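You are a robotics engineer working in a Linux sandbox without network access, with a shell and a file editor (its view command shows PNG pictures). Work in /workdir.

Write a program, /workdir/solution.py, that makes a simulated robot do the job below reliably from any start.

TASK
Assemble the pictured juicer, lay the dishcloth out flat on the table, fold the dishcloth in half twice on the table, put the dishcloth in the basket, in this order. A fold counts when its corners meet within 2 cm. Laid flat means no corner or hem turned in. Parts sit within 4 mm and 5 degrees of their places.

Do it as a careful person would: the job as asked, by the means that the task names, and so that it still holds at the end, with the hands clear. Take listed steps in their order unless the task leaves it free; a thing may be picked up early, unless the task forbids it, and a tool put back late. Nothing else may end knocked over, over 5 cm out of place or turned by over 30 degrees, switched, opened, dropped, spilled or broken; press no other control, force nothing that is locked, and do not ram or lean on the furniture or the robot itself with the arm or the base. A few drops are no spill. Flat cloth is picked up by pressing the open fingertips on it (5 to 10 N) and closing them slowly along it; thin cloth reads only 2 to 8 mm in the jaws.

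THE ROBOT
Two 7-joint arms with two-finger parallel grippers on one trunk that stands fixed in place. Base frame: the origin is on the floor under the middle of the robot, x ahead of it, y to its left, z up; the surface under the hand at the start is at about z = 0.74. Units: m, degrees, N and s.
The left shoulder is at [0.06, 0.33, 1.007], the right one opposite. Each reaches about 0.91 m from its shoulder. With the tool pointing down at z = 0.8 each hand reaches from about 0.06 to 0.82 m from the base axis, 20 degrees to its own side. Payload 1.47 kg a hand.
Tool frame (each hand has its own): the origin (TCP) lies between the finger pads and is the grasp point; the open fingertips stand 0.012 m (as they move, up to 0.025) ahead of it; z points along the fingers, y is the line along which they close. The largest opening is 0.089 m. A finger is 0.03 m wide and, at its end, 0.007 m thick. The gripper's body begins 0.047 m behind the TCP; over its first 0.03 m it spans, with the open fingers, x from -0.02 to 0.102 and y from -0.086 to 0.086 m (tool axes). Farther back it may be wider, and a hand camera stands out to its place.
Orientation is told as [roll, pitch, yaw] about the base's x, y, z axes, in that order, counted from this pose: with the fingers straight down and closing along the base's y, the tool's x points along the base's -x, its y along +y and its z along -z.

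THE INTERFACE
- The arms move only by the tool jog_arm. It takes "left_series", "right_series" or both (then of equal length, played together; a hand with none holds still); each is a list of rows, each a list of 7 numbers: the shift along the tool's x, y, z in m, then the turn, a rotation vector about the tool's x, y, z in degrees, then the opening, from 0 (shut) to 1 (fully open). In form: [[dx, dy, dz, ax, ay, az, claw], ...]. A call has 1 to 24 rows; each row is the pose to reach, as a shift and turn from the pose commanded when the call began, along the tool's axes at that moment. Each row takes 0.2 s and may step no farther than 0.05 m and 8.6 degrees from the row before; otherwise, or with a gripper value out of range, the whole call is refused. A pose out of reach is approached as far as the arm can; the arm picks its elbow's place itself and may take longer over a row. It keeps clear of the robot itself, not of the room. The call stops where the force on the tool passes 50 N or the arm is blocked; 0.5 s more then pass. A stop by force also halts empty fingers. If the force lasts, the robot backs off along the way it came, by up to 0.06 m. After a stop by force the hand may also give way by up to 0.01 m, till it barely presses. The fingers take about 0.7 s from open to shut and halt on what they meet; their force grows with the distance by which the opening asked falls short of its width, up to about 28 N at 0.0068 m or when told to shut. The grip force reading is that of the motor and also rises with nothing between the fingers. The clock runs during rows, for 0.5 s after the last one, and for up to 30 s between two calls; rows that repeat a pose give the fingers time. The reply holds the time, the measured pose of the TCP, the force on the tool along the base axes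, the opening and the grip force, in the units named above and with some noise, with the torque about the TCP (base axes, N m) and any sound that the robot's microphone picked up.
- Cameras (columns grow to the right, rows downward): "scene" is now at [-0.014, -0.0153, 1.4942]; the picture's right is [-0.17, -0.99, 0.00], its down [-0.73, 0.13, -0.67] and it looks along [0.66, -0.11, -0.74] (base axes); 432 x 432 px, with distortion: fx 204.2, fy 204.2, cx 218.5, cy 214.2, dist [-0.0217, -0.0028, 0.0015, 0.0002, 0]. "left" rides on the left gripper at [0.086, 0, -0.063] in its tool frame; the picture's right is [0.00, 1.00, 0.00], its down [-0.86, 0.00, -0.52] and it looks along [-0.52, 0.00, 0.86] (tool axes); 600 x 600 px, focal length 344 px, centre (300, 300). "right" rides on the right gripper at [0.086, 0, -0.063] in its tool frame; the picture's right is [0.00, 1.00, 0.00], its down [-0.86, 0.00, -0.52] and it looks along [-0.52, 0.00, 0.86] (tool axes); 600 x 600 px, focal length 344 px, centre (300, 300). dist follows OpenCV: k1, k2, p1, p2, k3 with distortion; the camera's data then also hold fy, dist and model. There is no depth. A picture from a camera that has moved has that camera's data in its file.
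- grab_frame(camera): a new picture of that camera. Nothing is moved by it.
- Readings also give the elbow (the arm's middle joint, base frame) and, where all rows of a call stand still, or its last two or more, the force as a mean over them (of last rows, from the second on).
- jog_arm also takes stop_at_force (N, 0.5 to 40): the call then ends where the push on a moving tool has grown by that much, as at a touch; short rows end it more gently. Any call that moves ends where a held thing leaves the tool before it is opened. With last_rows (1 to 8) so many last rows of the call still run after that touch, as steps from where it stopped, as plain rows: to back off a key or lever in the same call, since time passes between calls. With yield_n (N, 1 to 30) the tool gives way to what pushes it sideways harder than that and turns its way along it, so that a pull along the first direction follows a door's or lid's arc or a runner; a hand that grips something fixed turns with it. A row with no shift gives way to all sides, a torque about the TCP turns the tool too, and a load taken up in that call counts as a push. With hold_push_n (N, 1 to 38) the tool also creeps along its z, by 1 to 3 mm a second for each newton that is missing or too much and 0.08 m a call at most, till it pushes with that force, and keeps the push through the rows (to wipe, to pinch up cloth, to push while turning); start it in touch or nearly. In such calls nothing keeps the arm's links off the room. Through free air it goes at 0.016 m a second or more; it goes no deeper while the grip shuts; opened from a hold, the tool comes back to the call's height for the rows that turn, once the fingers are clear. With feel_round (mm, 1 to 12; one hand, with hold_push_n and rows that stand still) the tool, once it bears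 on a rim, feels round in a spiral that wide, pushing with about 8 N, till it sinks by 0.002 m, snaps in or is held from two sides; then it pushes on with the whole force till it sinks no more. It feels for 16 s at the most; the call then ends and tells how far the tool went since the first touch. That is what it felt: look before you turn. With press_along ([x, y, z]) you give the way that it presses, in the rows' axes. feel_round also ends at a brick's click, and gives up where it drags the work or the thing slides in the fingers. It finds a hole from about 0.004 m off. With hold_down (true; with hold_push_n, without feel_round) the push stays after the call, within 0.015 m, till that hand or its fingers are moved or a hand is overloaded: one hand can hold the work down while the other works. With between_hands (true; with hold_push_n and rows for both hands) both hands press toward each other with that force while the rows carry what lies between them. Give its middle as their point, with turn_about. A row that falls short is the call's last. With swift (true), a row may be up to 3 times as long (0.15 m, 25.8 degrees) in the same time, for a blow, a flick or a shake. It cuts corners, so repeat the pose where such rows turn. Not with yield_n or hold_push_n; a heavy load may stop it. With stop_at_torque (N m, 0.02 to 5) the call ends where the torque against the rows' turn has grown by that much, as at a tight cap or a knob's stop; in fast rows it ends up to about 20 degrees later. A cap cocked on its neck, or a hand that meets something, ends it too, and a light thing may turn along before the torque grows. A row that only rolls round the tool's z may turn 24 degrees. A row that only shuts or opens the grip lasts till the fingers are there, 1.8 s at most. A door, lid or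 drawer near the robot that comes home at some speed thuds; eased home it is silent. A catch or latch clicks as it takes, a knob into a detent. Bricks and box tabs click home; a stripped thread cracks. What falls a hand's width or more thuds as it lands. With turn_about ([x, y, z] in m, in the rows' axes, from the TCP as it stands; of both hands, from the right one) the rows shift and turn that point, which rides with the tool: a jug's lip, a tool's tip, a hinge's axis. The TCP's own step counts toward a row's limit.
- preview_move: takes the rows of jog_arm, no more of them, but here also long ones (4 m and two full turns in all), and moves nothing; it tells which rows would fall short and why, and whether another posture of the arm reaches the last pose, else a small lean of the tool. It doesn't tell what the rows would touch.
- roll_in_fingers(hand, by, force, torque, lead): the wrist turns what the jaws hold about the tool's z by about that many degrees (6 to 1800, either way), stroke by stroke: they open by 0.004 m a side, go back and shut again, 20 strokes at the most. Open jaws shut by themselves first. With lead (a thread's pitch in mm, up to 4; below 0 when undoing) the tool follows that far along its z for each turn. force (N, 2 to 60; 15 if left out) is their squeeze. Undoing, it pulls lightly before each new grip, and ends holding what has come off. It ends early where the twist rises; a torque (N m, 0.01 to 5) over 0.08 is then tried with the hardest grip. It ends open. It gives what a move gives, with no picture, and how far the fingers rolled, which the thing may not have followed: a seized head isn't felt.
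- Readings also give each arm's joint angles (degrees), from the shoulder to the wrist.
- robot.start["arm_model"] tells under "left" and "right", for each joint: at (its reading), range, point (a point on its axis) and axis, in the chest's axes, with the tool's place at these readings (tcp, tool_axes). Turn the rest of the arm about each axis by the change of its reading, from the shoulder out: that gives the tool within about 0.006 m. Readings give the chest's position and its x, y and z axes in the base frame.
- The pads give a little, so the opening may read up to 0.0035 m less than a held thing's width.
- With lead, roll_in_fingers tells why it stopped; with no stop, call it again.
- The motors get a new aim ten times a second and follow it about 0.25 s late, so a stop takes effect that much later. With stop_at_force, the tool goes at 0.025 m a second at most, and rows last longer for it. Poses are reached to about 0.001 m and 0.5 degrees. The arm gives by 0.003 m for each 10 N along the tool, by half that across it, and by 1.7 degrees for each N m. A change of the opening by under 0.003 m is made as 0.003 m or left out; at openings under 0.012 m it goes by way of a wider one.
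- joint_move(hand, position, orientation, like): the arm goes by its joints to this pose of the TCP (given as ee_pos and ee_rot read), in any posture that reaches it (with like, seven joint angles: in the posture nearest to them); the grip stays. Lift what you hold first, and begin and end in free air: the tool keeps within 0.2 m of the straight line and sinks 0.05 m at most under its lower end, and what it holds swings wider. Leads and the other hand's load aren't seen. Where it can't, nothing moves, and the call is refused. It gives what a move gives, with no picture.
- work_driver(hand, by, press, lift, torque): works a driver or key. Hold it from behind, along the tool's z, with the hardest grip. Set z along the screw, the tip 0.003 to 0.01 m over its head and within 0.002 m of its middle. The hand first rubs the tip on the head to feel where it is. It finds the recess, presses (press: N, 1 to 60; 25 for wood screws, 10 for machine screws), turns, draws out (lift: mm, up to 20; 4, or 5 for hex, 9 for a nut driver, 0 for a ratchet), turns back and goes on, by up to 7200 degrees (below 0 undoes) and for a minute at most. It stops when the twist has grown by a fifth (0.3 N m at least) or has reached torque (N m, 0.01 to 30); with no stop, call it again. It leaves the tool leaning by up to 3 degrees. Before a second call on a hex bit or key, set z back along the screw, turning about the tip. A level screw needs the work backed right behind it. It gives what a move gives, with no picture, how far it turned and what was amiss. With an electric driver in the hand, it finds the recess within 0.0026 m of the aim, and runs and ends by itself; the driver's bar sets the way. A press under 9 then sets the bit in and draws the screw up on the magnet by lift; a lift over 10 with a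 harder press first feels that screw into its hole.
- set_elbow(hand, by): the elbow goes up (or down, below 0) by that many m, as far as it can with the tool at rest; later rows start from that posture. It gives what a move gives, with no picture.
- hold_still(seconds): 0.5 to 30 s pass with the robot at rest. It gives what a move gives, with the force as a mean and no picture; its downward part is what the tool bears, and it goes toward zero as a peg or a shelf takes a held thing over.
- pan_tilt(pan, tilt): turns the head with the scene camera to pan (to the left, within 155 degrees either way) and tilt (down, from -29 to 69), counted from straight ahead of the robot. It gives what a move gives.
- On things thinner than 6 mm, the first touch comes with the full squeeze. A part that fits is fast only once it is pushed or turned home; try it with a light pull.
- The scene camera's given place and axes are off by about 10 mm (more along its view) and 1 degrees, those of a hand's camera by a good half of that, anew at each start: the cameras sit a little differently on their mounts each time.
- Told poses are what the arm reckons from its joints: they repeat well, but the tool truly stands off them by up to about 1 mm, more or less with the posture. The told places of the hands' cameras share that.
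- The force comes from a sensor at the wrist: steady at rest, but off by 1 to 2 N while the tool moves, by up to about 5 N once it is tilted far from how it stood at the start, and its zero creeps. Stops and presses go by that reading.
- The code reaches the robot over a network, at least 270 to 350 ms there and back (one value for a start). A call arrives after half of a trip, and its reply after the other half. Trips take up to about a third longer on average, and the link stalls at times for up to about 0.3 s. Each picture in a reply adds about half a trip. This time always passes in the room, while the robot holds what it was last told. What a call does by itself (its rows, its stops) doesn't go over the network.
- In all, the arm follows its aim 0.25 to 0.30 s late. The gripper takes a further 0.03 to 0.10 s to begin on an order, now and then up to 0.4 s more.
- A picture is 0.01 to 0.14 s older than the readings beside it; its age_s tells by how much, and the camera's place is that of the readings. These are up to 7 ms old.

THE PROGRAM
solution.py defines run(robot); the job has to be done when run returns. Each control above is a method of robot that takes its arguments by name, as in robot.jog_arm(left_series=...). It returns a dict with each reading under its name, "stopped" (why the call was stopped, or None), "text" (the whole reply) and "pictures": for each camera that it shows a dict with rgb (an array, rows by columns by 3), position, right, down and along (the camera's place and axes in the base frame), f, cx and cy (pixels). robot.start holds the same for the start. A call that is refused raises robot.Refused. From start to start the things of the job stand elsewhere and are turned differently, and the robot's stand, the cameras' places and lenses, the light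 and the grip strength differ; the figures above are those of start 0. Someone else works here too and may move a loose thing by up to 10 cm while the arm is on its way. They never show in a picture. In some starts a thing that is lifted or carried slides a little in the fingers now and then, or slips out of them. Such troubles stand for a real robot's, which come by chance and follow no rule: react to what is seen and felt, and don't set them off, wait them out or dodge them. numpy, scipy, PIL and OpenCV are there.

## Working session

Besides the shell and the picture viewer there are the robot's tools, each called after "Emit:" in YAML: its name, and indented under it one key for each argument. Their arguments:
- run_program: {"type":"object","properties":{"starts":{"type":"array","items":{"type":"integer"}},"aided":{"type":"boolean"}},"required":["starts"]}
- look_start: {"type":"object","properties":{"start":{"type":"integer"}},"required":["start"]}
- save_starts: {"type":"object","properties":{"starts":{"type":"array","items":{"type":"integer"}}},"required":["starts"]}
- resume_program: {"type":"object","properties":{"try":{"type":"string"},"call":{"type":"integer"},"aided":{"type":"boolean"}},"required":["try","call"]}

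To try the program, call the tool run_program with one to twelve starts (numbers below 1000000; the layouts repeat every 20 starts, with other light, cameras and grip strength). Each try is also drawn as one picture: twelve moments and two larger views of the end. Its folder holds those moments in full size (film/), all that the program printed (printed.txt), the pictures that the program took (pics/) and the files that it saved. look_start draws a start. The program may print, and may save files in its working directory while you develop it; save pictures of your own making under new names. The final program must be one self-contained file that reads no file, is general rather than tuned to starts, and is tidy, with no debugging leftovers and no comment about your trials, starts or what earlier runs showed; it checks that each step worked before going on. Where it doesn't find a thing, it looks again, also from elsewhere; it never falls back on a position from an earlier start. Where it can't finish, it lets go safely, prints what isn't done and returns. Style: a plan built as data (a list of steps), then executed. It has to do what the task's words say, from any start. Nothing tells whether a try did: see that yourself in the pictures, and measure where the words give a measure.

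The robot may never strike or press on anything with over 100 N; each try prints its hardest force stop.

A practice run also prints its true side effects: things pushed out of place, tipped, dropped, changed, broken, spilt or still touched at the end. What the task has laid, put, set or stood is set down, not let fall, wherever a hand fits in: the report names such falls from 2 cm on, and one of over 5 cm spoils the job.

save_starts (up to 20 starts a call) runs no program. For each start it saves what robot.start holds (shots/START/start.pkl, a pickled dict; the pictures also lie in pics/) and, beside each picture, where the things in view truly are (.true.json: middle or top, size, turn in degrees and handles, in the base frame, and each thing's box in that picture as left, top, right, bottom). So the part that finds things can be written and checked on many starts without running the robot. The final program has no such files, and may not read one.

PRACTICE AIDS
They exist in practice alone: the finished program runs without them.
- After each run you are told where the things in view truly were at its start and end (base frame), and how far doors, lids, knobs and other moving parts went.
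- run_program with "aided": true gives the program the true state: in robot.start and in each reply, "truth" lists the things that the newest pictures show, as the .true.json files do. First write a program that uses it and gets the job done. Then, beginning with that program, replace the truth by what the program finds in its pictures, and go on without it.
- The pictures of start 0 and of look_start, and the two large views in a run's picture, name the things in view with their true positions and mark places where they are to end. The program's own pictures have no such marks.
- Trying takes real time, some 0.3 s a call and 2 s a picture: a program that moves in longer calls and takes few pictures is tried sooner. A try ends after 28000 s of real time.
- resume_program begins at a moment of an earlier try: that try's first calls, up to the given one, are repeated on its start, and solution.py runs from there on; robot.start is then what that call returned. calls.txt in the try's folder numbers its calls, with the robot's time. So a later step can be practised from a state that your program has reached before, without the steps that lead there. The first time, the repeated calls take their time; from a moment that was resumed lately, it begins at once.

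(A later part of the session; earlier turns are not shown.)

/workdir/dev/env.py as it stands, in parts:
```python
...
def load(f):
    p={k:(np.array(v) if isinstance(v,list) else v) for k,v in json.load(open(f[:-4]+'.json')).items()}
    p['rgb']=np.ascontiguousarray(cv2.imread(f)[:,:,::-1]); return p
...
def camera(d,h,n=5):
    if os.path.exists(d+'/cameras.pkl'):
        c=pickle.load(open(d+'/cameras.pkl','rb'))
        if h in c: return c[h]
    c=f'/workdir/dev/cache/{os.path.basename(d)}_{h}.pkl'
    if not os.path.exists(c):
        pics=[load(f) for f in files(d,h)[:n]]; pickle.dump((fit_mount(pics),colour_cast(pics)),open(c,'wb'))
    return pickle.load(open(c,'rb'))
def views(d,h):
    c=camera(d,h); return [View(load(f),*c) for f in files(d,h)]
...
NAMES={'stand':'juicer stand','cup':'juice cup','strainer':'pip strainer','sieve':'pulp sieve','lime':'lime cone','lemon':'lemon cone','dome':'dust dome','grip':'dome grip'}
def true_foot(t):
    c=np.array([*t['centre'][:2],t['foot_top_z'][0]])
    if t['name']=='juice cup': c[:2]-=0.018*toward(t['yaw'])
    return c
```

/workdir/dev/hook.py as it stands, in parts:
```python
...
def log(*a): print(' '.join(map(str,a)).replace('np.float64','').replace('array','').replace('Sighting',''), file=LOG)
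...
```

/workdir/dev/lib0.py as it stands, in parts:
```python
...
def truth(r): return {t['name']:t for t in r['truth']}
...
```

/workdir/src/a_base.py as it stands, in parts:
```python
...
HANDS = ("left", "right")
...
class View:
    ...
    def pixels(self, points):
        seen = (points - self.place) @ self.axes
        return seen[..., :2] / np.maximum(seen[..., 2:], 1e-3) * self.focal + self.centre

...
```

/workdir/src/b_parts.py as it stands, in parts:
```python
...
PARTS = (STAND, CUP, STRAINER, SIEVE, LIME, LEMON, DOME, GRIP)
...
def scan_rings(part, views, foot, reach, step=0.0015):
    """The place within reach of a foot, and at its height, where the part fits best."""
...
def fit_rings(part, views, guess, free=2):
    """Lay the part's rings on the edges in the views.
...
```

Emit:
run_program:
  starts: [20,21,22,24,26,28,29,31,34,36]
  aided: true

```text
start 20: the program ran to its end; ended at 124 s after 67 calls; force stops 0; side effects: none; picture: runs/011_start20/film.png
truly, at the start (base frame, m): juicer stand middle [0.383, -0.042, 0.754], turned -106.0 degrees; juice cup middle [0.483, 0.335, 0.781], turned 10.0 degrees; pip strainer middle [0.307, 0.33, 0.757], turned -90.0 degrees; pulp sieve middle [0.546, 0.028, 0.753], turned 111.0 degrees; lemon cone middle [0.37, 0.21, 0.771], turned -90.0 degrees; dust dome middle [0.487, 0.19, 0.778], turned -90.0 degrees; lime cone middle [0.31, 0.162, 0.761], turned -90.0 degrees; dome grip middle [0.275, 0.226, 0.755], turned -90.0 degrees; dishcloth middle [0.365, -0.425, 0.756], its own corners [[0.492, -0.39, 0.741], [0.434, -0.548, 0.741], [0.263, -0.408, 0.741], [0.329, -0.265, 0.741]], 42% lying open; table top [0.585, 0.165, 0.74], turned 90.0 degrees; linen tray top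 [0.771, -0.402, 0.745], turned -116.0 degrees; draining tray middle [0.395, 0.262, 0.746], turned -90.0 degrees; leaflet middle [0.715, 0.02, 0.873], turned -90.0 degrees; basket middle [0.771, -0.402, 0.76], turned -116.0 degrees
truly, at the end (base frame, m): juicer stand middle [0.383, -0.042, 0.754], turned -106.0 degrees; juice cup middle [0.383, -0.053, 0.799], turned -93.0 degrees; pip strainer middle [0.307, 0.33, 0.757], turned -90.0 degrees; pulp sieve middle [0.546, 0.028, 0.753], turned 111.0 degrees; lemon cone middle [0.37, 0.21, 0.771], turned -90.0 degrees; dust dome middle [0.487, 0.19, 0.778], turned -90.0 degrees; lime cone middle [0.31, 0.162, 0.761], turned -90.0 degrees; dome grip middle [0.275, 0.226, 0.755], turned -90.0 degrees; dishcloth middle [0.365, -0.425, 0.756], its own corners [[0.492, -0.39, 0.741], [0.434, -0.548, 0.741], [0.263, -0.408, 0.741], [0.329, -0.265, 0.741]], 42% lying open; table top [0.585, 0.165, 0.74], turned 90.0 degrees; linen tray top [0.771, -0.402, 0.745], turned -116.0 degrees; draining tray middle [0.395, 0.262, 0.746], turned -90.0 degrees; leaflet middle [0.715, 0.02, 0.873], turned -90.0 degrees
Traceback (most recent call last):
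  File "solution.py", line 912, in run
    try: experiment(SPY)
         ~~~~~~~~~~^^^^^
  File "solution.py", line 926, in experiment
    for f in FITTINGS: J.fit(f)
                       ~~~~~^^^
  File "solution.py", line 863, in fit
    raise Trouble(f"the {fitting.part.name} does not sit in its place")
<run_path>.Trouble: the cup does not sit in its place

start 21: the program ran to its end; ended at 354 s after 190 calls; force stops 0; side effects: none; picture: runs/011_start21/film.png
truly, at the start (base frame, m): juicer stand middle [0.459, 0.149, 0.754], turned 21.0 degrees; juice cup middle [0.63, 0.479, 0.781], turned 11.0 degrees; pip strainer middle [0.454, 0.47, 0.757], turned -89.0 degrees; pulp sieve middle [0.651, 0.135, 0.753], turned 15.0 degrees; lemon cone middle [0.52, 0.352, 0.771], turned -89.0 degrees; dust dome middle [0.638, 0.334, 0.778], turned -89.0 degrees; lime cone middle [0.461, 0.302, 0.761], turned -89.0 degrees; dome grip middle [0.425, 0.365, 0.755], turned -89.0 degrees; dishcloth middle [0.515, -0.263, 0.755], its own corners [[0.676, -0.249, 0.741], [0.618, -0.372, 0.741], [0.367, -0.291, 0.741], [0.464, -0.093, 0.741]], 44% lying open; table top [0.735, 0.315, 0.74], turned 90.0 degrees; linen tray top [0.839, -0.284, 0.745], turned -103.0 degrees; draining tray middle [0.544, 0.404, 0.746], turned -89.0 degrees
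truly, at the end (base frame, m): juicer stand middle [0.459, 0.15, 0.754], turned 21.0 degrees; juice cup middle [0.459, 0.132, 0.793], turned -90.0 degrees; pip strainer middle [0.46, 0.149, 0.832], turned -74.0 degrees; pulp sieve middle [0.46, 0.149, 0.836], turned -90.0 degrees; lemon cone middle [0.459, 0.15, 0.85], turned -135.0 degrees; dust dome middle [0.46, 0.149, 0.869], turned 0.0 degrees; dome grip middle [0.46, 0.149, 0.902], turned -60.0 degrees; dishcloth middle [0.515, -0.263, 0.755], its own corners [[0.676, -0.249, 0.741], [0.618, -0.372, 0.741], [0.367, -0.291, 0.741], [0.464, -0.093, 0.741]], 44% lying open; table top [0.735, 0.315, 0.74], turned 90.0 degrees; linen tray top [0.839, -0.284, 0.745], turned -103.0 degrees

start 22: the program ran to its end; ended at 238 s after 130 calls; force stops 0; side effects: lp pulp is still touched; picture: runs/011_start22/film.png
truly, at the start (base frame, m): juicer stand middle [0.43, 0.047, 0.754], turned -60.0 degrees; juice cup middle [0.573, 0.429, 0.781], turned 12.0 degrees; pip strainer middle [0.397, 0.419, 0.757], turned -88.0 degrees; pulp sieve middle [0.64, 0.087, 0.753], turned 80.0 degrees; lemon cone middle [0.464, 0.301, 0.771], turned -88.0 degrees; dust dome middle [0.581, 0.284, 0.778], turned -88.0 degrees; lime cone middle [0.405, 0.251, 0.761], turned -88.0 degrees; dome grip middle [0.368, 0.314, 0.755], turned -88.0 degrees; dishcloth middle [0.467, -0.27, 0.755], its own corners [[0.623, -0.24, 0.741], [0.557, -0.403, 0.741], [0.338, -0.27, 0.741], [0.417, -0.104, 0.741]], 45% lying open; table top [0.685, 0.265, 0.74], turned 90.0 degrees; linen tray top [0.742, -0.302, 0.745], turned -81.0 degrees; draining tray middle [0.487, 0.354, 0.746], turned -88.0 degrees; basket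 middle [0.742, -0.302, 0.76], turned -81.0 degrees
truly, at the end (base frame, m): juicer stand middle [0.43, 0.048, 0.754], turned -60.0 degrees; juice cup middle [0.43, 0.032, 0.797], turned -91.0 degrees; pip strainer middle [0.43, 0.043, 0.838], turned -74.0 degrees; pulp sieve middle [0.43, 0.041, 0.841], turned 91.0 degrees; lemon cone middle [0.464, 0.301, 0.771], turned -88.0 degrees; dust dome middle [0.581, 0.284, 0.778], turned -88.0 degrees; lime cone middle [0.43, 0.051, 0.855], turned -56.0 degrees; dome grip middle [0.368, 0.314, 0.755], turned -88.0 degrees; dishcloth middle [0.467, -0.27, 0.755], its own corners [[0.623, -0.24, 0.741], [0.557, -0.403, 0.741], [0.338, -0.27, 0.741], [0.417, -0.104, 0.741]], 45% lying open; table top [0.685, 0.265, 0.74], turned 90.0 degrees; draining tray middle [0.487, 0.354, 0.746], turned -88.0 degrees; leaflet middle [0.81, 0.1, 0.873], turned -91.0 degrees; basket middle [0.742, -0.302, 0.76], turned -81.0 degrees
Traceback (most recent call last):
  File "solution.py", line 912, in run
    try: experiment(SPY)
         ~~~~~~~~~~^^^^^
  File "solution.py", line 926, in experiment
    for f in FITTINGS: J.fit(f)
                       ~~~~~^^^
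  File "solution.py", line 863, in fit
    raise Trouble(f"the {fitting.part.name} does not sit in its place")
<run_path>.Trouble: the lime cone does not sit in its place

start 24: the program ran to its end; ended at 285 s after 151 calls; force stops 0; side effects: lp pulp is still touched; picture: runs/011_start24/film.png
truly, at the start (base frame, m): juicer stand middle [0.409, 0.132, 0.754], turned -135.0 degrees; juice cup middle [0.533, 0.485, 0.781], turned 10.0 degrees; pip strainer middle [0.357, 0.48, 0.757], turned -90.0 degrees; pulp sieve middle [0.585, 0.166, 0.753], turned 167.0 degrees; lemon cone middle [0.42, 0.36, 0.771], turned -90.0 degrees; dust dome middle [0.537, 0.34, 0.778], turned -90.0 degrees; lime cone middle [0.36, 0.312, 0.761], turned -90.0 degrees; dome grip middle [0.325, 0.376, 0.755], turned -90.0 degrees; dishcloth middle [0.435, -0.23, 0.756], its own corners [[0.542, -0.156, 0.741], [0.561, -0.325, 0.741], [0.343, -0.262, 0.741], [0.327, -0.099, 0.741]], 42% lying open; table top [0.635, 0.315, 0.74], turned 90.0 degrees; linen tray top [0.765, -0.295, 0.745], turned -77.0 degrees; draining tray middle [0.445, 0.412, 0.746], turned -90.0 degrees; leaflet middle [0.767, 0.165, 0.873], turned -88.0 degrees; basket middle [0.765, -0.295, 0.76], turned -77.0 degrees
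truly, at the end (base frame, m): juicer stand middle [0.409, 0.132, 0.754], turned -135.0 degrees; juice cup middle [0.409, 0.115, 0.797], turned -90.0 degrees; pip strainer middle [0.41, 0.127, 0.838], turned -29.0 degrees; pulp sieve middle [0.41, 0.125, 0.841], turned -89.0 degrees; lemon cone middle [0.42, 0.36, 0.771], turned -90.0 degrees; dust dome middle [0.537, 0.34, 0.778], turned -90.0 degrees; lime cone middle [0.41, 0.126, 0.846], turned -56.0 degrees; dome grip middle [0.325, 0.376, 0.755], turned -90.0 degrees; dishcloth middle [0.435, -0.23, 0.756], its own corners [[0.542, -0.156, 0.741], [0.561, -0.325, 0.741], [0.343, -0.262, 0.741], [0.327, -0.099, 0.741]], 42% lying open; table top [0.635, 0.315, 0.74], turned 90.0 degrees; draining tray middle [0.445, 0.412, 0.746], turned -90.0 degrees; leaflet middle [0.767, 0.165, 0.873], turned -88.0 degrees
Traceback (most recent call last):
  File "solution.py", line 912, in run
    try: experiment(SPY)
         ~~~~~~~~~~^^^^^
  File "solution.py", line 926, in experiment
    for f in FITTINGS: J.fit(f)
                       ~~~~~^^^
  File "solution.py", line 863, in fit
    raise Trouble(f"the {fitting.part.name} does not sit in its place")
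<run_path>.Trouble: the lime cone does not sit in its place

start 26: the program ran to its end; ended at 363 s after 182 calls; force stops 0; side effects: none; picture: runs/011_start26/film.png
truly, at the start (base frame, m): juicer stand middle [0.442, -0.045, 0.754], turned -112.0 degrees; juice cup middle [0.583, 0.335, 0.781], turned 10.0 degrees; pip strainer middle [0.407, 0.33, 0.757], turned -90.0 degrees; pulp sieve middle [0.615, -0.029, 0.753], turned -109.0 degrees; lemon cone middle [0.47, 0.21, 0.771], turned -90.0 degrees; dust dome middle [0.587, 0.19, 0.778], turned -90.0 degrees; lime cone middle [0.41, 0.162, 0.761], turned -90.0 degrees; dome grip middle [0.375, 0.226, 0.755], turned -90.0 degrees; dishcloth middle [0.471, -0.455, 0.75], its own corners [[0.592, -0.414, 0.741], [0.554, -0.567, 0.741], [0.348, -0.469, 0.741], [0.396, -0.295, 0.741]], 45% lying open; table top [0.685, 0.165, 0.74], turned 90.0 degrees; linen tray top [0.85, -0.393, 0.745], turned -72.0 degrees; draining tray middle [0.495, 0.262, 0.746], turned -90.0 degrees; leaflet middle [0.809, 0.028, 0.873], turned -86.0 degrees
truly, at the end (base frame, m): juicer stand middle [0.442, -0.043, 0.754], turned -112.0 degrees; juice cup middle [0.442, -0.063, 0.793], turned -91.0 degrees; pip strainer middle [0.441, -0.045, 0.832], turned -59.0 degrees; pulp sieve middle [0.44, -0.045, 0.836], turned 91.0 degrees; lemon cone middle [0.442, -0.046, 0.85], turned -133.0 degrees; dust dome middle [0.44, -0.045, 0.869], turned -43.0 degrees; dome grip middle [0.44, -0.045, 0.902], turned -44.0 degrees; dishcloth middle [0.471, -0.455, 0.75], its own corners [[0.592, -0.414, 0.741], [0.554, -0.567, 0.741], [0.348, -0.469, 0.741], [0.396, -0.295, 0.741]], 45% lying open; table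 top [0.685, 0.165, 0.74], turned 90.0 degrees; linen tray top [0.85, -0.393, 0.745], turned -72.0 degrees

start 28: the program ran to its end; ended at 140 s after 81 calls; force stops 0; side effects: none; picture: runs/011_start28/film.png
truly, at the start (base frame, m): juicer stand middle [0.386, 0.048, 0.754], turned -89.0 degrees; juice cup middle [0.47, 0.43, 0.781], turned 10.0 degrees; pip strainer middle [0.295, 0.425, 0.757], turned -90.0 degrees; pulp sieve middle [0.53, 0.093, 0.753], turned 83.0 degrees; lemon cone middle [0.357, 0.305, 0.771], turned -90.0 degrees; dust dome middle [0.474, 0.285, 0.778], turned -90.0 degrees; lime cone middle [0.297, 0.257, 0.761], turned -90.0 degrees; dome grip middle [0.262, 0.322, 0.755], turned -90.0 degrees; dishcloth middle [0.362, -0.258, 0.752], its own corners [[0.523, -0.241, 0.741], [0.454, -0.385, 0.741], [0.238, -0.25, 0.741], [0.302, -0.087, 0.741]], 47% lying open; table top [0.585, 0.265, 0.74], turned 90.0 degrees; linen tray top [0.657, -0.336, 0.745], turned -109.0 degrees; draining tray middle [0.382, 0.357, 0.746], turned -90.0 degrees; basket middle [0.657, -0.336, 0.76], turned -109.0 degrees; leaflet middle [0.718, 0.111, 0.873], turned -96.0 degrees
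truly, at the end (base frame, m): juicer stand middle [0.386, 0.049, 0.754], turned -89.0 degrees; juice cup middle [0.389, 0.039, 0.799], turned -89.0 degrees; pip strainer middle [0.295, 0.425, 0.757], turned -90.0 degrees; pulp sieve middle [0.53, 0.093, 0.753], turned 83.0 degrees; lemon cone middle [0.357, 0.305, 0.771], turned -90.0 degrees; dust dome middle [0.474, 0.285, 0.778], turned -90.0 degrees; lime cone middle [0.297, 0.257, 0.761], turned -90.0 degrees; dome grip middle [0.262, 0.322, 0.755], turned -90.0 degrees; dishcloth middle [0.362, -0.258, 0.752], its own corners [[0.523, -0.241, 0.741], [0.454, -0.385, 0.741], [0.238, -0.25, 0.741], [0.302, -0.087, 0.741]], 47% lying open; table top [0.585, 0.265, 0.74], turned 90.0 degrees; draining tray middle [0.382, 0.357, 0.746], turned -90.0 degrees; leaflet middle [0.718, 0.111, 0.873], turned -96.0 degrees; basket middle [0.657, -0.336, 0.76], turned -109.0 degrees
Traceback (most recent call last):
  File "solution.py", line 912, in run
    try: experiment(SPY)
         ~~~~~~~~~~^^^^^
  File "solution.py", line 926, in experiment
    for f in FITTINGS: J.fit(f)
                       ~~~~~^^^
  File "solution.py", line 863, in fit
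    raise Trouble(f"the {fitting.part.name} does not sit in its place")
<run_path>.Trouble: the cup does not sit in its place

start 29: the program ran to its end; ended at 127 s after 58 calls; force stops 0; side effects: lp jug is still touched; picture: runs/011_start29/film.png
truly, at the start (base frame, m): juicer stand middle [0.294, 0.15, 0.754], turned 10.0 degrees; juice cup middle [0.473, 0.539, 0.781], turned 5.0 degrees; pip strainer middle [0.297, 0.548, 0.757], turned -95.0 degrees; pulp sieve middle [0.498, 0.203, 0.753], turned -2.0 degrees; lemon cone middle [0.35, 0.424, 0.771], turned -95.0 degrees; dust dome middle [0.465, 0.394, 0.778], turned -95.0 degrees; lime cone middle [0.286, 0.381, 0.761], turned -95.0 degrees; dome grip middle [0.257, 0.448, 0.755], turned -95.0 degrees; dishcloth middle [0.376, -0.181, 0.755], its own corners [[0.505, -0.172, 0.741], [0.451, -0.308, 0.741], [0.265, -0.155, 0.741], [0.333, -0.008, 0.741]], 42% lying open; table top [0.585, 0.365, 0.74], turned 90.0 degrees; linen tray top [0.695, -0.234, 0.745], turned -62.0 degrees; draining tray middle [0.379, 0.473, 0.746], turned -95.0 degrees; leaflet middle [0.713, 0.235, 0.873], turned -91.0 degrees
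truly, at the end (base frame, m): juicer stand middle [0.294, 0.15, 0.754], turned 10.0 degrees; juice cup middle [0.294, 0.135, 0.821], turned -89.0 degrees; pip strainer middle [0.297, 0.548, 0.757], turned -95.0 degrees; pulp sieve middle [0.498, 0.203, 0.753], turned -2.0 degrees; lemon cone middle [0.35, 0.424, 0.771], turned -95.0 degrees; lime cone middle [0.286, 0.381, 0.761], turned -95.0 degrees; dome grip middle [0.257, 0.448, 0.755], turned -95.0 degrees; dishcloth middle [0.376, -0.181, 0.755], its own corners [[0.505, -0.172, 0.741], [0.451, -0.308, 0.741], [0.265, -0.155, 0.741], [0.333, -0.008, 0.741]], 42% lying open; linen tray top [0.695, -0.234, 0.745], turned -62.0 degrees; draining tray middle [0.379, 0.473, 0.746], turned -95.0 degrees; leaflet middle [0.713, 0.235, 0.873], turned -91.0 degrees
 806, in put
    log("over", expected, SPY.foot(part), "\n   fit5", fit_rings(part, views, expected, 5), "\n   fit3", fit_rings(part, views, expected, 3), "\n   stand", fit_rings(STAND, views[1:], self.side_foot))
                                                                                                                                                            ~~~~~~~~~^^^^^^^^^^^^^^^^^^^^^^^^^^^^^^^^^^
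  File "solution.py", line 541, in fit_rings
    numbers = np.r_[guess.foot, guess.tilt] / scale
                    ^^^^^^^^^^
AttributeError: 'NoneType' object has no attribute 'foot'

start 31: the program ran to its end; ended at 152 s after 82 calls; force stops 0; side effects: none; picture: runs/011_start31/film.png
truly, at the start (base frame, m): juicer stand middle [0.308, -0.037, 0.754], turned -59.0 degrees; juice cup middle [0.465, 0.34, 0.781], turned 11.0 degrees; pip strainer middle [0.289, 0.33, 0.757], turned -89.0 degrees; pulp sieve middle [0.478, -0.001, 0.753], turned -6.0 degrees; lemon cone middle [0.355, 0.212, 0.771], turned -89.0 degrees; dust dome middle [0.473, 0.195, 0.778], turned -89.0 degrees; lime cone middle [0.296, 0.162, 0.761], turned -89.0 degrees; dome grip middle [0.26, 0.225, 0.755], turned -89.0 degrees; dishcloth middle [0.39, -0.387, 0.757], its own corners [[0.493, -0.309, 0.741], [0.507, -0.481, 0.741], [0.284, -0.439, 0.742], [0.269, -0.26, 0.741]], 41% lying open; table top [0.585, 0.165, 0.74], turned 90.0 degrees; linen tray top [0.706, -0.408, 0.745], turned -86.0 degrees; draining tray middle [0.379, 0.264, 0.746], turned -89.0 degrees; basket middle [0.706, -0.408, 0.76], turned -86.0 degrees; leaflet middle [0.717, -0.022, 0.873], turned -93.0 degrees
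truly, at the end (base frame, m): juicer stand middle [0.308, -0.036, 0.754], turned -59.0 degrees; juice cup middle [0.311, -0.046, 0.799], turned -89.0 degrees; pip strainer middle [0.289, 0.33, 0.757], turned -89.0 degrees; pulp sieve middle [0.478, -0.001, 0.753], turned -6.0 degrees; lemon cone middle [0.355, 0.212, 0.771], turned -89.0 degrees; dust dome middle [0.473, 0.195, 0.778], turned -89.0 degrees; lime cone middle [0.296, 0.162, 0.761], turned -89.0 degrees; dome grip middle [0.26, 0.225, 0.755], turned -89.0 degrees; dishcloth middle [0.39, -0.387, 0.757], its own corners [[0.493, -0.309, 0.741], [0.507, -0.481, 0.741], [0.284, -0.439, 0.742], [0.269, -0.26, 0.741]], 41% lying open; table top [0.585, 0.165, 0.74], turned 90.0 degrees; linen tray top [0.706, -0.408, 0.745], turned -86.0 degrees; draining tray middle [0.379, 0.264, 0.746], turned -89.0 degrees; leaflet middle [0.717, -0.022, 0.873], turned -93.0 degrees
Traceback (most recent call last):
  File "solution.py", line 912, in run
    try: experiment(SPY)
         ~~~~~~~~~~^^^^^
  File "solution.py", line 926, in experiment
    for f in FITTINGS: J.fit(f)
                       ~~~~~^^^
  File "solution.py", line 863, in fit
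    raise Trouble(f"the {fitting.part.name} does not sit in its place")
<run_path>.Trouble: the cup does not sit in its place

start 34: the program ran to its end; ended at 198 s after 109 calls; force stops 0; side effects: lp sieve is still touched; picture: runs/011_start34/film.png
truly, at the start (base frame, m): juicer stand middle [0.407, -0.016, 0.754], turned 102.0 degrees; juice cup middle [0.572, 0.338, 0.781], turned 15.0 degrees; pip strainer middle [0.397, 0.317, 0.757], turned -85.0 degrees; pulp sieve middle [0.581, 0.02, 0.753], turned 16.0 degrees; lemon cone middle [0.47, 0.203, 0.771], turned -85.0 degrees; dust dome middle [0.588, 0.193, 0.778], turned -85.0 degrees; lime cone middle [0.415, 0.15, 0.761], turned -85.0 degrees; dome grip middle [0.374, 0.211, 0.755], turned -85.0 degrees; dishcloth middle [0.469, -0.451, 0.752], its own corners [[0.62, -0.45, 0.741], [0.521, -0.569, 0.742], [0.386, -0.416, 0.741], [0.437, -0.276, 0.741]], 43% lying open; table top [0.685, 0.165, 0.74], turned 90.0 degrees; linen tray top [0.869, -0.412, 0.745], turned -61.0 degrees; draining tray middle [0.491, 0.257, 0.746], turned -85.0 degrees; leaflet middle [0.818, 0.065, 0.873], turned -91.0 degrees
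truly, at the end (base frame, m): juicer stand middle [0.407, -0.016, 0.754], turned 102.0 degrees; juice cup middle [0.409, -0.029, 0.798], turned -91.0 degrees; pip strainer middle [0.407, -0.019, 0.839], turned -52.0 degrees; pulp sieve middle [0.581, 0.02, 0.753], turned 16.0 degrees; lemon cone middle [0.47, 0.203, 0.771], turned -85.0 degrees; dust dome middle [0.588, 0.193, 0.778], turned -85.0 degrees; lime cone middle [0.415, 0.15, 0.761], turned -85.0 degrees; dome grip middle [0.374, 0.211, 0.755], turned -85.0 degrees; dishcloth middle [0.469, -0.451, 0.752], its own corners [[0.62, -0.45, 0.741], [0.521, -0.569, 0.742], [0.386, -0.416, 0.741], [0.437, -0.276, 0.741]], 43% lying open; table top [0.685, 0.165, 0.74], turned 90.0 degrees; linen tray top [0.869, -0.412, 0.745], turned -61.0 degrees; draining tray middle [0.491, 0.257, 0.746], turned -85.0 degrees; leaflet middle [0.818, 0.065, 0.873], turned -91.0 degrees
Traceback (most recent call last):
  File "solution.py", line 912, in run
    try: experiment(SPY)
         ~~~~~~~~~~^^^^^
  File "solution.py", line 926, in experiment
    for f in FITTINGS: J.fit(f)
                       ~~~~~^^^
  File "solution.py", line 863, in fit
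    raise Trouble(f"the {fitting.part.name} does not sit in its place")
<run_path>.Trouble: the strainer does not sit in its place

start 36: the program ran to its end; ended at 256 s after 132 calls; force stops 0; side effects: lp pulp is still touched; picture: runs/011_start36/film.png
truly, at the start (base frame, m): juicer stand middle [0.491, 0.149, 0.754], turned -65.0 degrees; juice cup middle [0.602, 0.498, 0.781], turned 83.0 degrees; pip strainer middle [0.458, 0.508, 0.757], turned 8.0 degrees; pulp sieve middle [0.663, 0.124, 0.753], turned -31.0 degrees; lemon cone middle [0.517, 0.365, 0.771], turned -92.0 degrees; dust dome middle [0.634, 0.34, 0.778], turned -92.0 degrees; lime cone middle [0.456, 0.319, 0.761], turned -92.0 degrees; dome grip middle [0.423, 0.384, 0.755], turned -92.0 degrees; dishcloth middle [0.53, -0.285, 0.754], its own corners [[0.666, -0.261, 0.741], [0.625, -0.404, 0.741], [0.438, -0.269, 0.745], [0.462, -0.117, 0.741]], 41% lying open; table top [0.735, 0.315, 0.74], turned 90.0 degrees; linen tray top [0.838, -0.242, 0.745], turned -81.0 degrees; draining tray middle [0.544, 0.416, 0.746], turned -92.0 degrees
truly, at the end (base frame, m): juicer stand middle [0.491, 0.15, 0.754], turned -65.0 degrees; juice cup middle [0.492, 0.133, 0.797], turned -85.0 degrees; pip strainer middle [0.491, 0.145, 0.838], turned 14.0 degrees; pulp sieve middle [0.491, 0.143, 0.842], turned 95.0 degrees; lemon cone middle [0.517, 0.365, 0.771], turned -92.0 degrees; dust dome middle [0.634, 0.34, 0.778], turned -92.0 degrees; lime cone middle [0.491, 0.143, 0.846], turned -51.0 degrees; dome grip middle [0.423, 0.384, 0.755], turned -92.0 degrees; dishcloth middle [0.53, -0.285, 0.754], its own corners [[0.666, -0.261, 0.741], [0.625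, -0.404, 0.741], [0.438, -0.269, 0.745], [0.462, -0.117, 0.741]], 41% lying open; table top [0.735, 0.315, 0.74], turned 90.0 degrees; draining tray middle [0.544, 0.416, 0.746], turned -92.0 degrees; leaflet middle [0.855, 0.155, 0.873], turned -91.0 degrees
Traceback (most recent call last):
  File "solution.py", line 912, in run
    try: experiment(SPY)
         ~~~~~~~~~~^^^^^
  File "solution.py", line 926, in experiment
    for f in FITTINGS: J.fit(f)
                       ~~~~~^^^
  File "solution.py", line 863, in fit
    raise Trouble(f"the {fitting.part.name} does not sit in its place")
<run_path>.Trouble: the lime cone does not sit in its place
```

```bash
cd /workdir; cat > dev/sec.sh <<'E'
#!/bin/bash
# sec.sh run start name [all]: one section of a log
f=$(ls /workdir/runs/$(printf %03d $1)_start$2/log.txt)
awk -v n="$3" '/^=====/{p=index($0,n)>0} p' $f | { if [ -z "$4" ]; then grep -vE '^  #' ; else cat; fi; } | python3 -c "
import sys,re
for l in sys.stdin:
    l=re.sub(r'(\d\.\d{4})\d+',r'\1',l.rstrip()); l=re.sub(r'[()\[\],]|foot=|score=|tilt=',' ',l); print(re.sub(' +',' ',l)[:230])"
E
chmod +x dev/sec.sh; for s in 20 22 34 29; do echo "--$s"; dev/sec.sh 11 $s cup | head -18; done; dev/sec.sh 11 20 cup all | grep '#' | sed -n 14,34p; tail -qn1 runs/011_*/log.txt
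```

```text
--20
===== cup
watch 0.3814 -0.0411 0.74 0.7467 0.0 0.0 
locate stand 0.3835 -0.0435 0.74 1.2533 0.0 0.0 0.383 -0.042 0.74 0 -106.0 
locate cup 0.4655 0.332 0.744 0.9603 0.0 0.0 0.4653 0.3319 0.744 0 10.0 
take 0.465 0.3315 0.7443 0.7228 0.0 0.0 0.465 0.3313 0.7443 0.6721 0.0 0.0 0.4653 0.3319 0.744 0 10.0 
around 0.4655 0.3311 0.744 0.3584 0.0 0.0 0.4653 0.3319 0.744 0 10.0 
held 0.4651 0.3315 0.744 0.7182 0.0 0.0 0.4622 0.3312 0.744 0 9.0 
over 0.3833 -0.0424 0.7801 0.7182 0.0003 -0.1999 0.3843 -0.039 0.778 1 -91.0 
 fit5 0.3838 -0.0387 0.7797 0.5406 0.8528 -0.0808 
 fit3 0.3837 -0.0394 0.7796 0.4976 0.0003 -0.1999 
 stand 0.3814 -0.0409 0.74 0.5741 0.0 0.0 
touch 9.7 0.3843 -0.04 0.764 1 -91.0 
sits 0.3816 -0.0393 0.756 0.6114 0.0 0.0 0.3839 -0.035 0.747 11 -93.0 
 fit5 0.3832 -0.0353 0.7589 0.5771 4.0643 -1.1728 
RETRY 0.3839 -0.035 0.747 11 -93.0 
locate stand 0.3831 -0.0418 0.74 0.9304 0.0 0.0 0.383 -0.042 0.74 0 -106.0 
locate cup 0.3826 -0.0398 0.756 0.8175 0.0 0.0 0.3839 -0.035 0.747 11 -93.0 
take 0.3842 -0.0397 0.7616 0.5444 0.0 0.0 0.3852 -0.0393 0.7616 0.4115 0.0 0.0 0.3839 -0.035 0.747 11 -93.0 
--22
===== cup
watch 0.4306 0.0516 0.74 0.7435 0.0 0.0 
locate stand 0.429 0.046 0.74 1.2708 0.0 0.0 0.43 0.047 0.74 0 -60.0 
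locate cup 0.554 0.4255 0.744 0.9625 0.0 0.0 0.5554 0.4253 0.744 0 12.0 
take 0.5549 0.425 0.7442 0.7519 0.0 0.0 0.5548 0.4249 0.7442 0.6818 0.0 0.0 0.5554 0.4253 0.744 0 12.0 
around 0.5544 0.425 0.744 0.3223 0.0 0.0 0.5554 0.4253 0.744 0 12.0 
held 0.5549 0.425 0.744 0.7493 0.0 0.0 0.5524 0.4243 0.744 0 12.0 
over 0.429 0.0467 0.78 0.7493 -0.0998 -0.1001 0.429 0.05 0.778 1 -90.0 
 fit5 0.4297 0.0505 0.7811 0.4959 1.1150 -0.1697 
 fit3 0.43 0.049 0.7822 0.4541 -0.0998 -0.1001 
 stand 0.4308 0.0518 0.74 0.5608 0.0 0.0 
touch 7.9 0.43 0.049 0.763 1 -90.0 
sits 0.4271 0.0474 0.756 0.6127 0.0 0.0 0.4303 0.051 0.749 9 -91.0 
 fit5 0.4304 0.0563 0.7641 0.7685 8.9743 -0.8102 
--34
===== cup
watch 0.4058 -0.0235 0.74 0.7022 0.0 0.0 
locate stand 0.4075 -0.016 0.74 1.2750 0.0 0.0 0.407 -0.016 0.74 0 102.0 
locate cup 0.554 0.334 0.744 0.9591 0.0 0.0 0.5546 0.3333 0.744 0 15.0 
take 0.5546 0.3338 0.7443 0.7215 0.0 0.0 0.5545 0.3335 0.7443 0.6900 0.0 0.0 0.5546 0.3333 0.744 0 15.0 
around 0.5549 0.3331 0.744 0.4283 0.0 0.0 0.5546 0.3333 0.744 0 15.0 
held 0.5547 0.3337 0.744 0.7188 0.0 0.0 0.5517 0.333 0.744 0 16.0 
over 0.4075 -0.0153 0.7797 0.7188 -0.0003 0.0999 0.4073 -0.012 0.778 1 -91.0 
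 fit5 0.4074 -0.0112 0.7792 0.6033 0.6029 -0.0024 
 fit3 0.4071 -0.0119 0.779 0.5683 -0.0003 0.0999 
 stand 0.406 -0.0236 0.74 0.4609 0.0 0.0 
touch 9.6 0.4073 -0.014 0.764 1 -91.0 
sits 0.4057 -0.0117 0.756 0.5915 0.0 0.0 0.4083 -0.009 0.746 11 -91.0 
 fit5 0.4085 -0.0105 0.7632 0.6133 1.9394 -0.7197 
RETRY 0.4083 -0.009 0.746 11 -91.0 
locate stand 0.407 -0.0142 0.74 0.9190 0.0 0.0 0.407 -0.016 0.74 0 102.0 
locate cup 0.4067 -0.0107 0.756 0.8628 0.0 0.0 0.4083 -0.009 0.746 11 -91.0 
take 0.4083 -0.0124 0.7622 0.6034 0.0 0.0 0.409 -0.012 0.7622 0.4534 0.0 0.0 0.4083 -0.009 0.746 11 -91.0 
--29
===== cup
watch 0.2962 0.1413 0.74 0.7284 0.0 0.0 
locate stand 0.295 0.1495 0.74 1.2340 0.0 0.0 0.294 0.15 0.74 0 10.0 
locate cup 0.4435 0.5255 0.744 0.0 0.0 0.0 0.4551 0.5374 0.744 0 5.0 
 far 0.315 0.397 0.744 0.0512 0.0 0.0 
search stand 0.294 0.15 0.744 1.3678 0.0 0.0 0.294 0.15 0.74 0 10.0 
search cup 0.4545 0.5365 0.744 0.7858 0.0 0.0 0.4551 0.5374 0.744 0 5.0 
search strainer 0.296 0.55 0.744 0.6837 0.0 0.0 0.297 0.548 0.744 0 -95.0 
search sieve 0.497 0.203 0.744 0.8734 0.0 0.0 0.498 0.203 0.74 0 -2.0 
search lime cone 0.285 0.383 0.744 1.2074 0.0 0.0 0.286 0.381 0.744 0 -95.0 
search lemon cone 0.349 0.425 0.744 1.1925 0.0 0.0 0.35 0.424 0.744 0 -95.0 
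search dome 0.4645 0.3945 0.744 0.9869 0.0 0.0 0.465 0.394 0.744 0 -95.0 
search grip 0.2555 0.4475 0.744 1.3086 0.0 0.0 0.257 0.448 0.744 0 -95.0 
locate cup 0.454 0.5375 0.744 0.9676 0.0 0.0 0.4551 0.5374 0.744 0 5.0 
take 0.4539 0.537 0.7443 0.7311 0.0 0.0 0.454 0.5368 0.7443 0.6548 0.0 0.0 0.4551 0.5374 0.744 0 5.0 
around 0.4539 0.5368 0.744 0.3846 0.0 0.0 0.4551 0.5374 0.744 0 5.0 
held 0.454 0.537 0.744 0.7268 0.0 0.0 0.4521 0.5364 0.744 0 5.0 
Traceback most recent call last :
 #27 59.8 joint 0 r 0.3836 -0.2569 1.0083 -0.1 -27.1 90.0 F 0.9 0.2 -1.3 w0.0888
 #28 pic right
 #29 64.9 jog_a 17 l 0.3462 -0.0224 0.8595 -0.1 31.1 155.5 F 0.8 0.4 -0.4 w0.0888
 #30 pic left
 #31 69.0 jog_a 12 l 0.4236 0.3328 0.9106 0.0 31.2 -179.8 F 0.8 0.0 -0.3 w0.0888
 #32 pic left
 #33 73.9 jog_a 16 l 0.4103 0.322 0.9045 4.3 0.0 -79.7 F 0.2 0.0 -0.2 w0.0888
 #34 pic left
 #35 76.0 jog_a 3 l 0.41 0.3213 0.8529 4.4 -0.2 -79.4 F 0.3 0.0 -0.1 w0.0277
 #36 78.3 jog_a 1 {'stop_at_force': 6} l 0.4109 0.321 0.8197 4.5 -0.2 -79.4 F 0.3 -0.1 -0.1 w0.0277
 #37 pic left
 #38 81.8 jog_a 6 l 0.4098 0.3214 0.8202 4.7 -0.2 -79.4 F 0.52 -0.07 0.08 w0.0056
 #39 83.3 jog_a 3 l 0.4102 0.3218 0.8399 4.4 -0.2 -79.4 F 0.5 0.0 -1.2 w0.0056
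 #40 88.0 jog_a 19 l 0.3835 0.0131 0.8563 4.8 0.0 179.9 F 0.1 0.1 -1.2 w0.0056
 #41 89.4 jog_a 2 l 0.3832 0.0138 0.8563 4.7 0.0 -179.9 F 0.09 0.03 -1.19 w0.0056
 #42 pic left
 #43 pic right
 #44 92.9 jog_a 11 {'stop_at_force': 4} l 0.3835 0.0131 0.8419 4.8 0.0 -179.9 F -0.6 -0.3 0.1 w0.0056 STOP stopped in row 7 left hand : force
 #45 94.6 jog_a 4 l 0.3835 0.0129 0.8419 4.8 0.0 -180.0 F -0.25 -0.6 -0.16 w0.0132
 #46 95.8 jog_a 1 l 0.3839 0.0142 0.8707 4.8 0.0 -179.9 F -0.4 0.0 0.0 w0.0132
 #47 98.5 jog_a 9 l 0.3465 -0.0254 0.9226 0.2 31.1 155.4 F 0.8 0.3 -0.5 w0.0888
wall 137 sim 123.1
wall 399 sim 353.4
wall 260 sim 238.0
wall 337 sim 284.6
wall 363 sim 362.4
wall 190 sim 139.4
wall 168 sim 125.7
wall 196 sim 150.9
wall 239 sim 197.3
wall 275 sim 256.3
```

```bash
cd /workdir && dev/sec.sh 11 29 cup all | sed -n 14,24p; for s in 21 26; do echo "--$s"; dev/sec.sh 11 $s "" >/dev/null; grep -E '^(=====|touch|push|press|sits|tab|FINAL|over|   fit5|around)' runs/011_start$s/log.txt | python3 -c "
import sys,re
for l in sys.stdin:
    l=re.sub(r'(\d\.\d{4})\d+',r'\1',l.rstrip()); l=re.sub(r'(\d\.\d\d)\d\d\b(?=, tilt)',r'\1',l); l=re.sub(r'[()\[\],]|foot=|score=|tilt=',' ',l); print(re.sub(' +',' ',l)[:330])"; break; done; grep -h -E '^(push|press)' runs/011_*/log.txt | cut -c1-80
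```

```text
 #26 pic right
 #27 62.9 joint 0 r 0.2936 -0.0671 1.0079 -0.2 -27.0 90.3 F 0.9 -0.1 -0.8 w0.0888
 #28 pic right
watch 0.2962 0.1413 0.74 0.7284 0.0 0.0 
 #29 68.2 jog_a 13 l 0.2587 0.1856 0.8956 0.8 28.9 162.4 F 0.1 -0.7 -0.4 w0.0888 left hand out of reach approached as far as the arm can: row 12 row 12: joint 2 4 at its end 1 is at the shoulder ; short by 0.029 m and 3.0 degrees 
 #30 pic left
locate stand 0.295 0.1495 0.74 1.2340 0.0 0.0 0.294 0.15 0.74 0 10.0 
 #31 69.9 jog_a 10 l 0.2645 0.1966 0.8974 0.5 28.8 163.7 F -0.5 -0.1 0.3 w0.0888 left hand out of reach approached as far as the arm can: row 1 row 1: joint 2 4 at its end 1 is at the shoulder ; short by 0.025 m and 2.0 degrees {'
 #32 pic left
locate cup 0.4435 0.5255 0.744 0.0 0.0 0.0 0.4551 0.5374 0.744 0 5.0 
 far 0.315 0.397 0.744 0.0512 0.0 0.0 
--21
===== cup
around 0.6131 0.475 0.744 0.33 0.0 0.0 0.6123 0.4756 0.744 0 11.0 
over 0.4586 0.1487 0.7801 0.61 -1.0873e-13 0.1999 0.4583 0.151 0.778 1 -91.0 
 fit5 0.4579 0.1514 0.7784 0.61 0.6642 0.1336 
touch 8.9 0.4593 0.151 0.764 0 -91.0 
sits 0.4584 0.1469 0.756 0.62 0.0 0.0 0.4579 0.151 0.748 8 -93.0 
 fit5 0.4565 0.1554 0.7606 0.75 7.4265 3.0117 
===== strainer
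around 0.455 0.4683 0.744 0.35 0.0 0.0 0.454 0.47 0.744 0 -89.0 
over 0.459 0.1484 0.8436 0.68 -0.0034 -0.0999 0.459 0.149 0.843 0 -76.0 
 fit5 0.4599 0.1477 0.8427 0.36 -0.2420 0.7967 
touch 7.4 0.459 0.148 0.819 7 -76.0 
sits 0.4596 0.146 0.819 0.54 0.0 0.0 0.46 0.145 0.816 8 -77.0 
 fit5 0.4597 0.146 0.8239 0.58 9.3822 2.1729 
===== sieve
around 0.6524 0.1351 0.74 0.58 0.0 0.0 0.651 0.135 0.74 0 15.0 
over 0.4592 0.1467 0.8567 0.73 -0.0038 -0.0999 0.459 0.148 0.857 0 -92.0 
 fit5 0.4599 0.1464 0.856 0.51 -0.1930 -0.5568 
touch 2.7 0.46 0.147 0.825 7 -92.0 
sits 0.4601 0.1488 0.823 0.71 0.0 0.0 0.46 0.147 0.821 7 -93.0 
 fit5 0.4602 0.1475 0.8265 0.65 10.6796 4.0822 
tab -27.0 -92.0
===== lime cone
around 0.4609 0.2995 0.744 0.35 0.0 0.0 0.461 0.302 0.744 0 -89.0 
over 0.4591 0.1457 0.8615 0.65 -0.0999 0.0038 0.459 0.147 0.861 0 -61.0 
 fit5 0.4596 0.1379 0.8564 0.26 -4.8718 0.2544 
touch 12.0 0.46 0.147 0.835 0 -61.0 
push 5.6 True 0.46 0.146 0.826 7 -60.0 
sits 0.4606 0.1461 0.823 0.72 0.0 0.0 0.46 0.145 0.826 7 -60.0 
 fit5 0.4594 0.1467 0.8207 0.51 5.6698 3.3208 
===== lemon cone
around 0.519 0.3543 0.74 0.26 0.0 0.0 0.52 0.352 0.744 0 -89.0 
over 0.4604 0.146 0.8685 0.74 -0.1037 -0.0960 0.46 0.147 0.873 0 -136.0 
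 fit5 0.4612 0.1451 0.8718 0.21 -0.4165 -1.1724 
touch 6.2 0.461 0.147 0.833 0 -136.0 
sits 0.4604 0.1438 0.823 0.58 0.0 0.0 0.461 0.143 0.824 7 -137.0 
 fit5 0.4613 0.1446 0.8196 0.44 -0.5301 -3.6070 
===== dome
around 0.6385 0.3339 0.744 0.49 0.0 0.0 0.638 0.334 0.744 0 -89.0 
over 0.4597 0.147 0.8886 0.53 -0.0 -0.0 0.459 0.147 0.888 0 -61.0 
 fit5 0.4599 0.1458 0.8878 0.32 -0.3912 0.4093 
touch 11.0 0.46 0.147 0.844 1 -60.0 
sits 0.4623 0.139 0.835 0.63 0.0 0.0 0.461 0.142 0.832 7 -60.0 
 fit5 0.4607 0.1449 0.8392 0.63 6.1037 1.1942 
around 0.4627 0.1384 0.8397 0.29 0.0 0.0 0.461 0.142 0.832 7 -60.0 
over 0.4594 0.1477 0.8895 0.60 0.1918 -0.2078 0.459 0.148 0.885 3 -2.0 
 fit5 0.4581 0.1475 0.8886 0.32 1.1450 1.6162 
touch 11.0 0.46 0.147 0.845 1 -2.0 
sits 0.4603 0.146 0.835 0.54 0.0 0.0 0.46 0.147 0.845 1 -2.0 
 fit5 0.4598 0.1467 0.8456 0.58 0.6684 0.0011 
===== grip
around 0.4259 0.365 0.744 0.38 0.0 0.0 0.425 0.365 0.744 0 -89.0 
over 0.4604 0.1455 0.916 0.78 -1.0122e-09 -2.6297e-08 0.46 0.146 0.916 0 -61.0 
 fit5 0.4621 0.1463 0.9159 0.31 2.0155 -2.0721 
touch 22.3 0.461 0.145 0.912 0 -61.0 
push 3.7 True 0.46 0.143 0.893 4 -60.0 
sits 0.4611 0.1485 0.8895 0.86 0.0 0.0 0.46 0.149 0.89 0 -60.0 
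 fit5 0.461 0.1486 0.8902 0.60 0.6007 -1.3985 
FINAL 'stand' 0.459 0.15 0.74 0 21.0 'cup' 0.459 0.15 0.756 0 -90.0 'strainer' 0.46 0.149 0.819 0 -74.0 'sieve' 0.46 0.149 0.823 0 -90.0 'lime cone' 0.46 0.149 0.823 0 -57.0 'lemon cone' 0.459 0.15 0.823 0 -135.0 'dome' 0.46 0.149 0.835 0 0.0 'grip' 0.46 0.149 0.89 0 -60.0 
push 5.6 True (([0.46 , 0.146, 0.826]), 7, -60.0)
push 3.7 True (([0.46 , 0.143, 0.893]), 4, -60.0)
push 16.5 False (([0.428, 0.051, 0.83 ]), 24, -54.0)
press 11.3 False (([0.431, 0.052, 0.827]), 32, -53.0)
push 7.6 False (([0.408, 0.128, 0.827]), 8, -59.0)
press 4.4 True (([0.409, 0.126, 0.825]), 8, -56.0)
push 1.2 False (([ 0.441, -0.045,  0.824]), 0, -13.0)
press -1.6 True (([ 0.441, -0.046,  0.822]), 2, -13.0)
push 1.6 False (([ 0.441, -0.046,  0.891]), 0, -43.0)
press -0.5 True (([ 0.442, -0.047,  0.89 ]), 1, -44.0)
push 7.6 False (([0.489, 0.145, 0.827]), 9, -57.0)
press 4.2 True (([0.49 , 0.144, 0.826]), 9, -51.0)
```

```bash
cd /workdir && cat > dev/t_cal.py <<'E'
exec(open('/workdir/dev/env.py').read())
import re
np.set_printoptions(precision=1)
def truth0(d):
    T={}
    for n,tr,_ in pickle.load(open(d+'/truth.pkl','rb')):
        for t in tr: T.setdefault(t['name'],t)
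    return T
KEY={p:NAMES[p.name.split()[0]] for p in PARTS}
for d in sorted(glob.glob('/workdir/runs/011_*')):
    T=truth0(d); out=[]
    for h in HANDS:
        V=views(d,h)[:5]; E=[]
        for p in PARTS:
            c=true_foot(T[KEY[p]])
            for v in V:
                uv=v.pixels(c)
                if 60<uv[0]<540 and 50<uv[1]<370:
                    f=fit_rings(p,[v],scan_rings(p,[v],c,0.008)); 
                    if f.score>0.5: E.append((f.foot-c)[:2]*1e3)
        E=np.array(E); m=camera(d,h)[0]
        print(d[-2:],h.ljust(5),len(E),'mean',E.mean(0),'sd',E.std(0),'mount',m[:3]*1e3,np.round(m[3:]*10)/10, end=' || ')
    print()
E
python3 dev/t_cal.py
```

```text
20 left  25 mean [ 0.6 -0.2] sd [0.4 0.3] mount [-6.8 -2.4  2.7] [ 0.2 -0.1 -0.8] || 20 right 8 mean [ 0.6 -0.8] sd [1.9 3.6] mount [0.8 4.6 6.9] [ 0.2 -0.1 -0.4] || 
21 left  30 mean [-0.1 -0.4] sd [1.8 2.4] mount [ 9.2 -2.   6.2] [-0.4 -0.3  0.1] || 21 right 3 mean [-1.1 -1.3] sd [0.8 0.6] mount [ 1.1  2.6 16.6] [-0.5  0.2  0.2] || 
22 left  29 mean [-0.5 -0.3] sd [0.3 0.3] mount [-7.2 -5.3  8.1] [-0.  -0.2  0.5] || 22 right 5 mean [0.9 2.3] sd [0.6 0.5] mount [ 1.5 -3.3 -3. ] [ 0.2 -0.2 -0.4] || 
24 left  24 mean [ 0.7 -0.4] sd [0.4 1.9] mount [ 1.9 -4.5  3.4] [-0.1  0.3  0.3] || 24 right 4 mean [ 0.8 -4.5] sd [2.1 3.9] mount [ 1.1 -5.1  4.5] [-0.1 -0.   0.7] || 
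26 left  27 mean [-0.9  0.2] sd [0.3 0.3] mount [  2.5 -10.1   7.8] [-0.1 -0.2  0.7] || 26 right 12 mean [-0.8 -1.7] sd [1.1 3.3] mount [-4.1  2.2 -2.5] [-0.8  0.5 -0.1] || 
28 left  26 mean [-0.3  0.2] sd [0.9 2.3] mount [ 8.8 -5.3  0.9] [-0.5  0.2 -0. ] || 28 right 5 mean [-0.6  1.1] sd [0.5 0.5] mount [ 5.2  3.  10.8] [ 0.1  0.4 -0.5] || 
29 left  20 mean [-0.7  0.8] sd [1.9 0.9] mount [-0.1 -3.3  0.2] [ 0.1 -0.4 -0.4] || 29 right 1 mean [2.6 0.2] sd [0. 0.] mount [-0.4 -0.3 13.8] [ 0.4 -0.3  0.2] || 
31 left  25 mean [ 0.8 -0.2] sd [0.4 0.3] mount [-0.8 -0.3 -1.9] [ 0.1  0.  -0.5] || 31 right 6 mean [ 1.4 -1.3] sd [3.6 0.9] mount [-3.4 -4.8 -0.6] [-0.4  0.5 -0.1] || 
34 left  33 mean [1.2 1.5] sd [0.8 1.5] mount [ 0.9 -1.  -2.6] [-0.1 -0.2 -0.3] || 34 right 9 mean [ 0.3 -5.2] sd [1.4 2.8] mount [ 0.4 -0.9 -7.2] [-0.1  0.  -0.4] || 
36 left  29 mean [-0.8  0.8] sd [1.7 2.2] mount [3.7 2.5 7.3] [-0.7  0.1  0.3] || 36 right 3 mean [1.6 1.4] sd [0.4 0.5] mount [-4.8  0.8 -4.4] [-0.1 -0.3  0.4] || 
```

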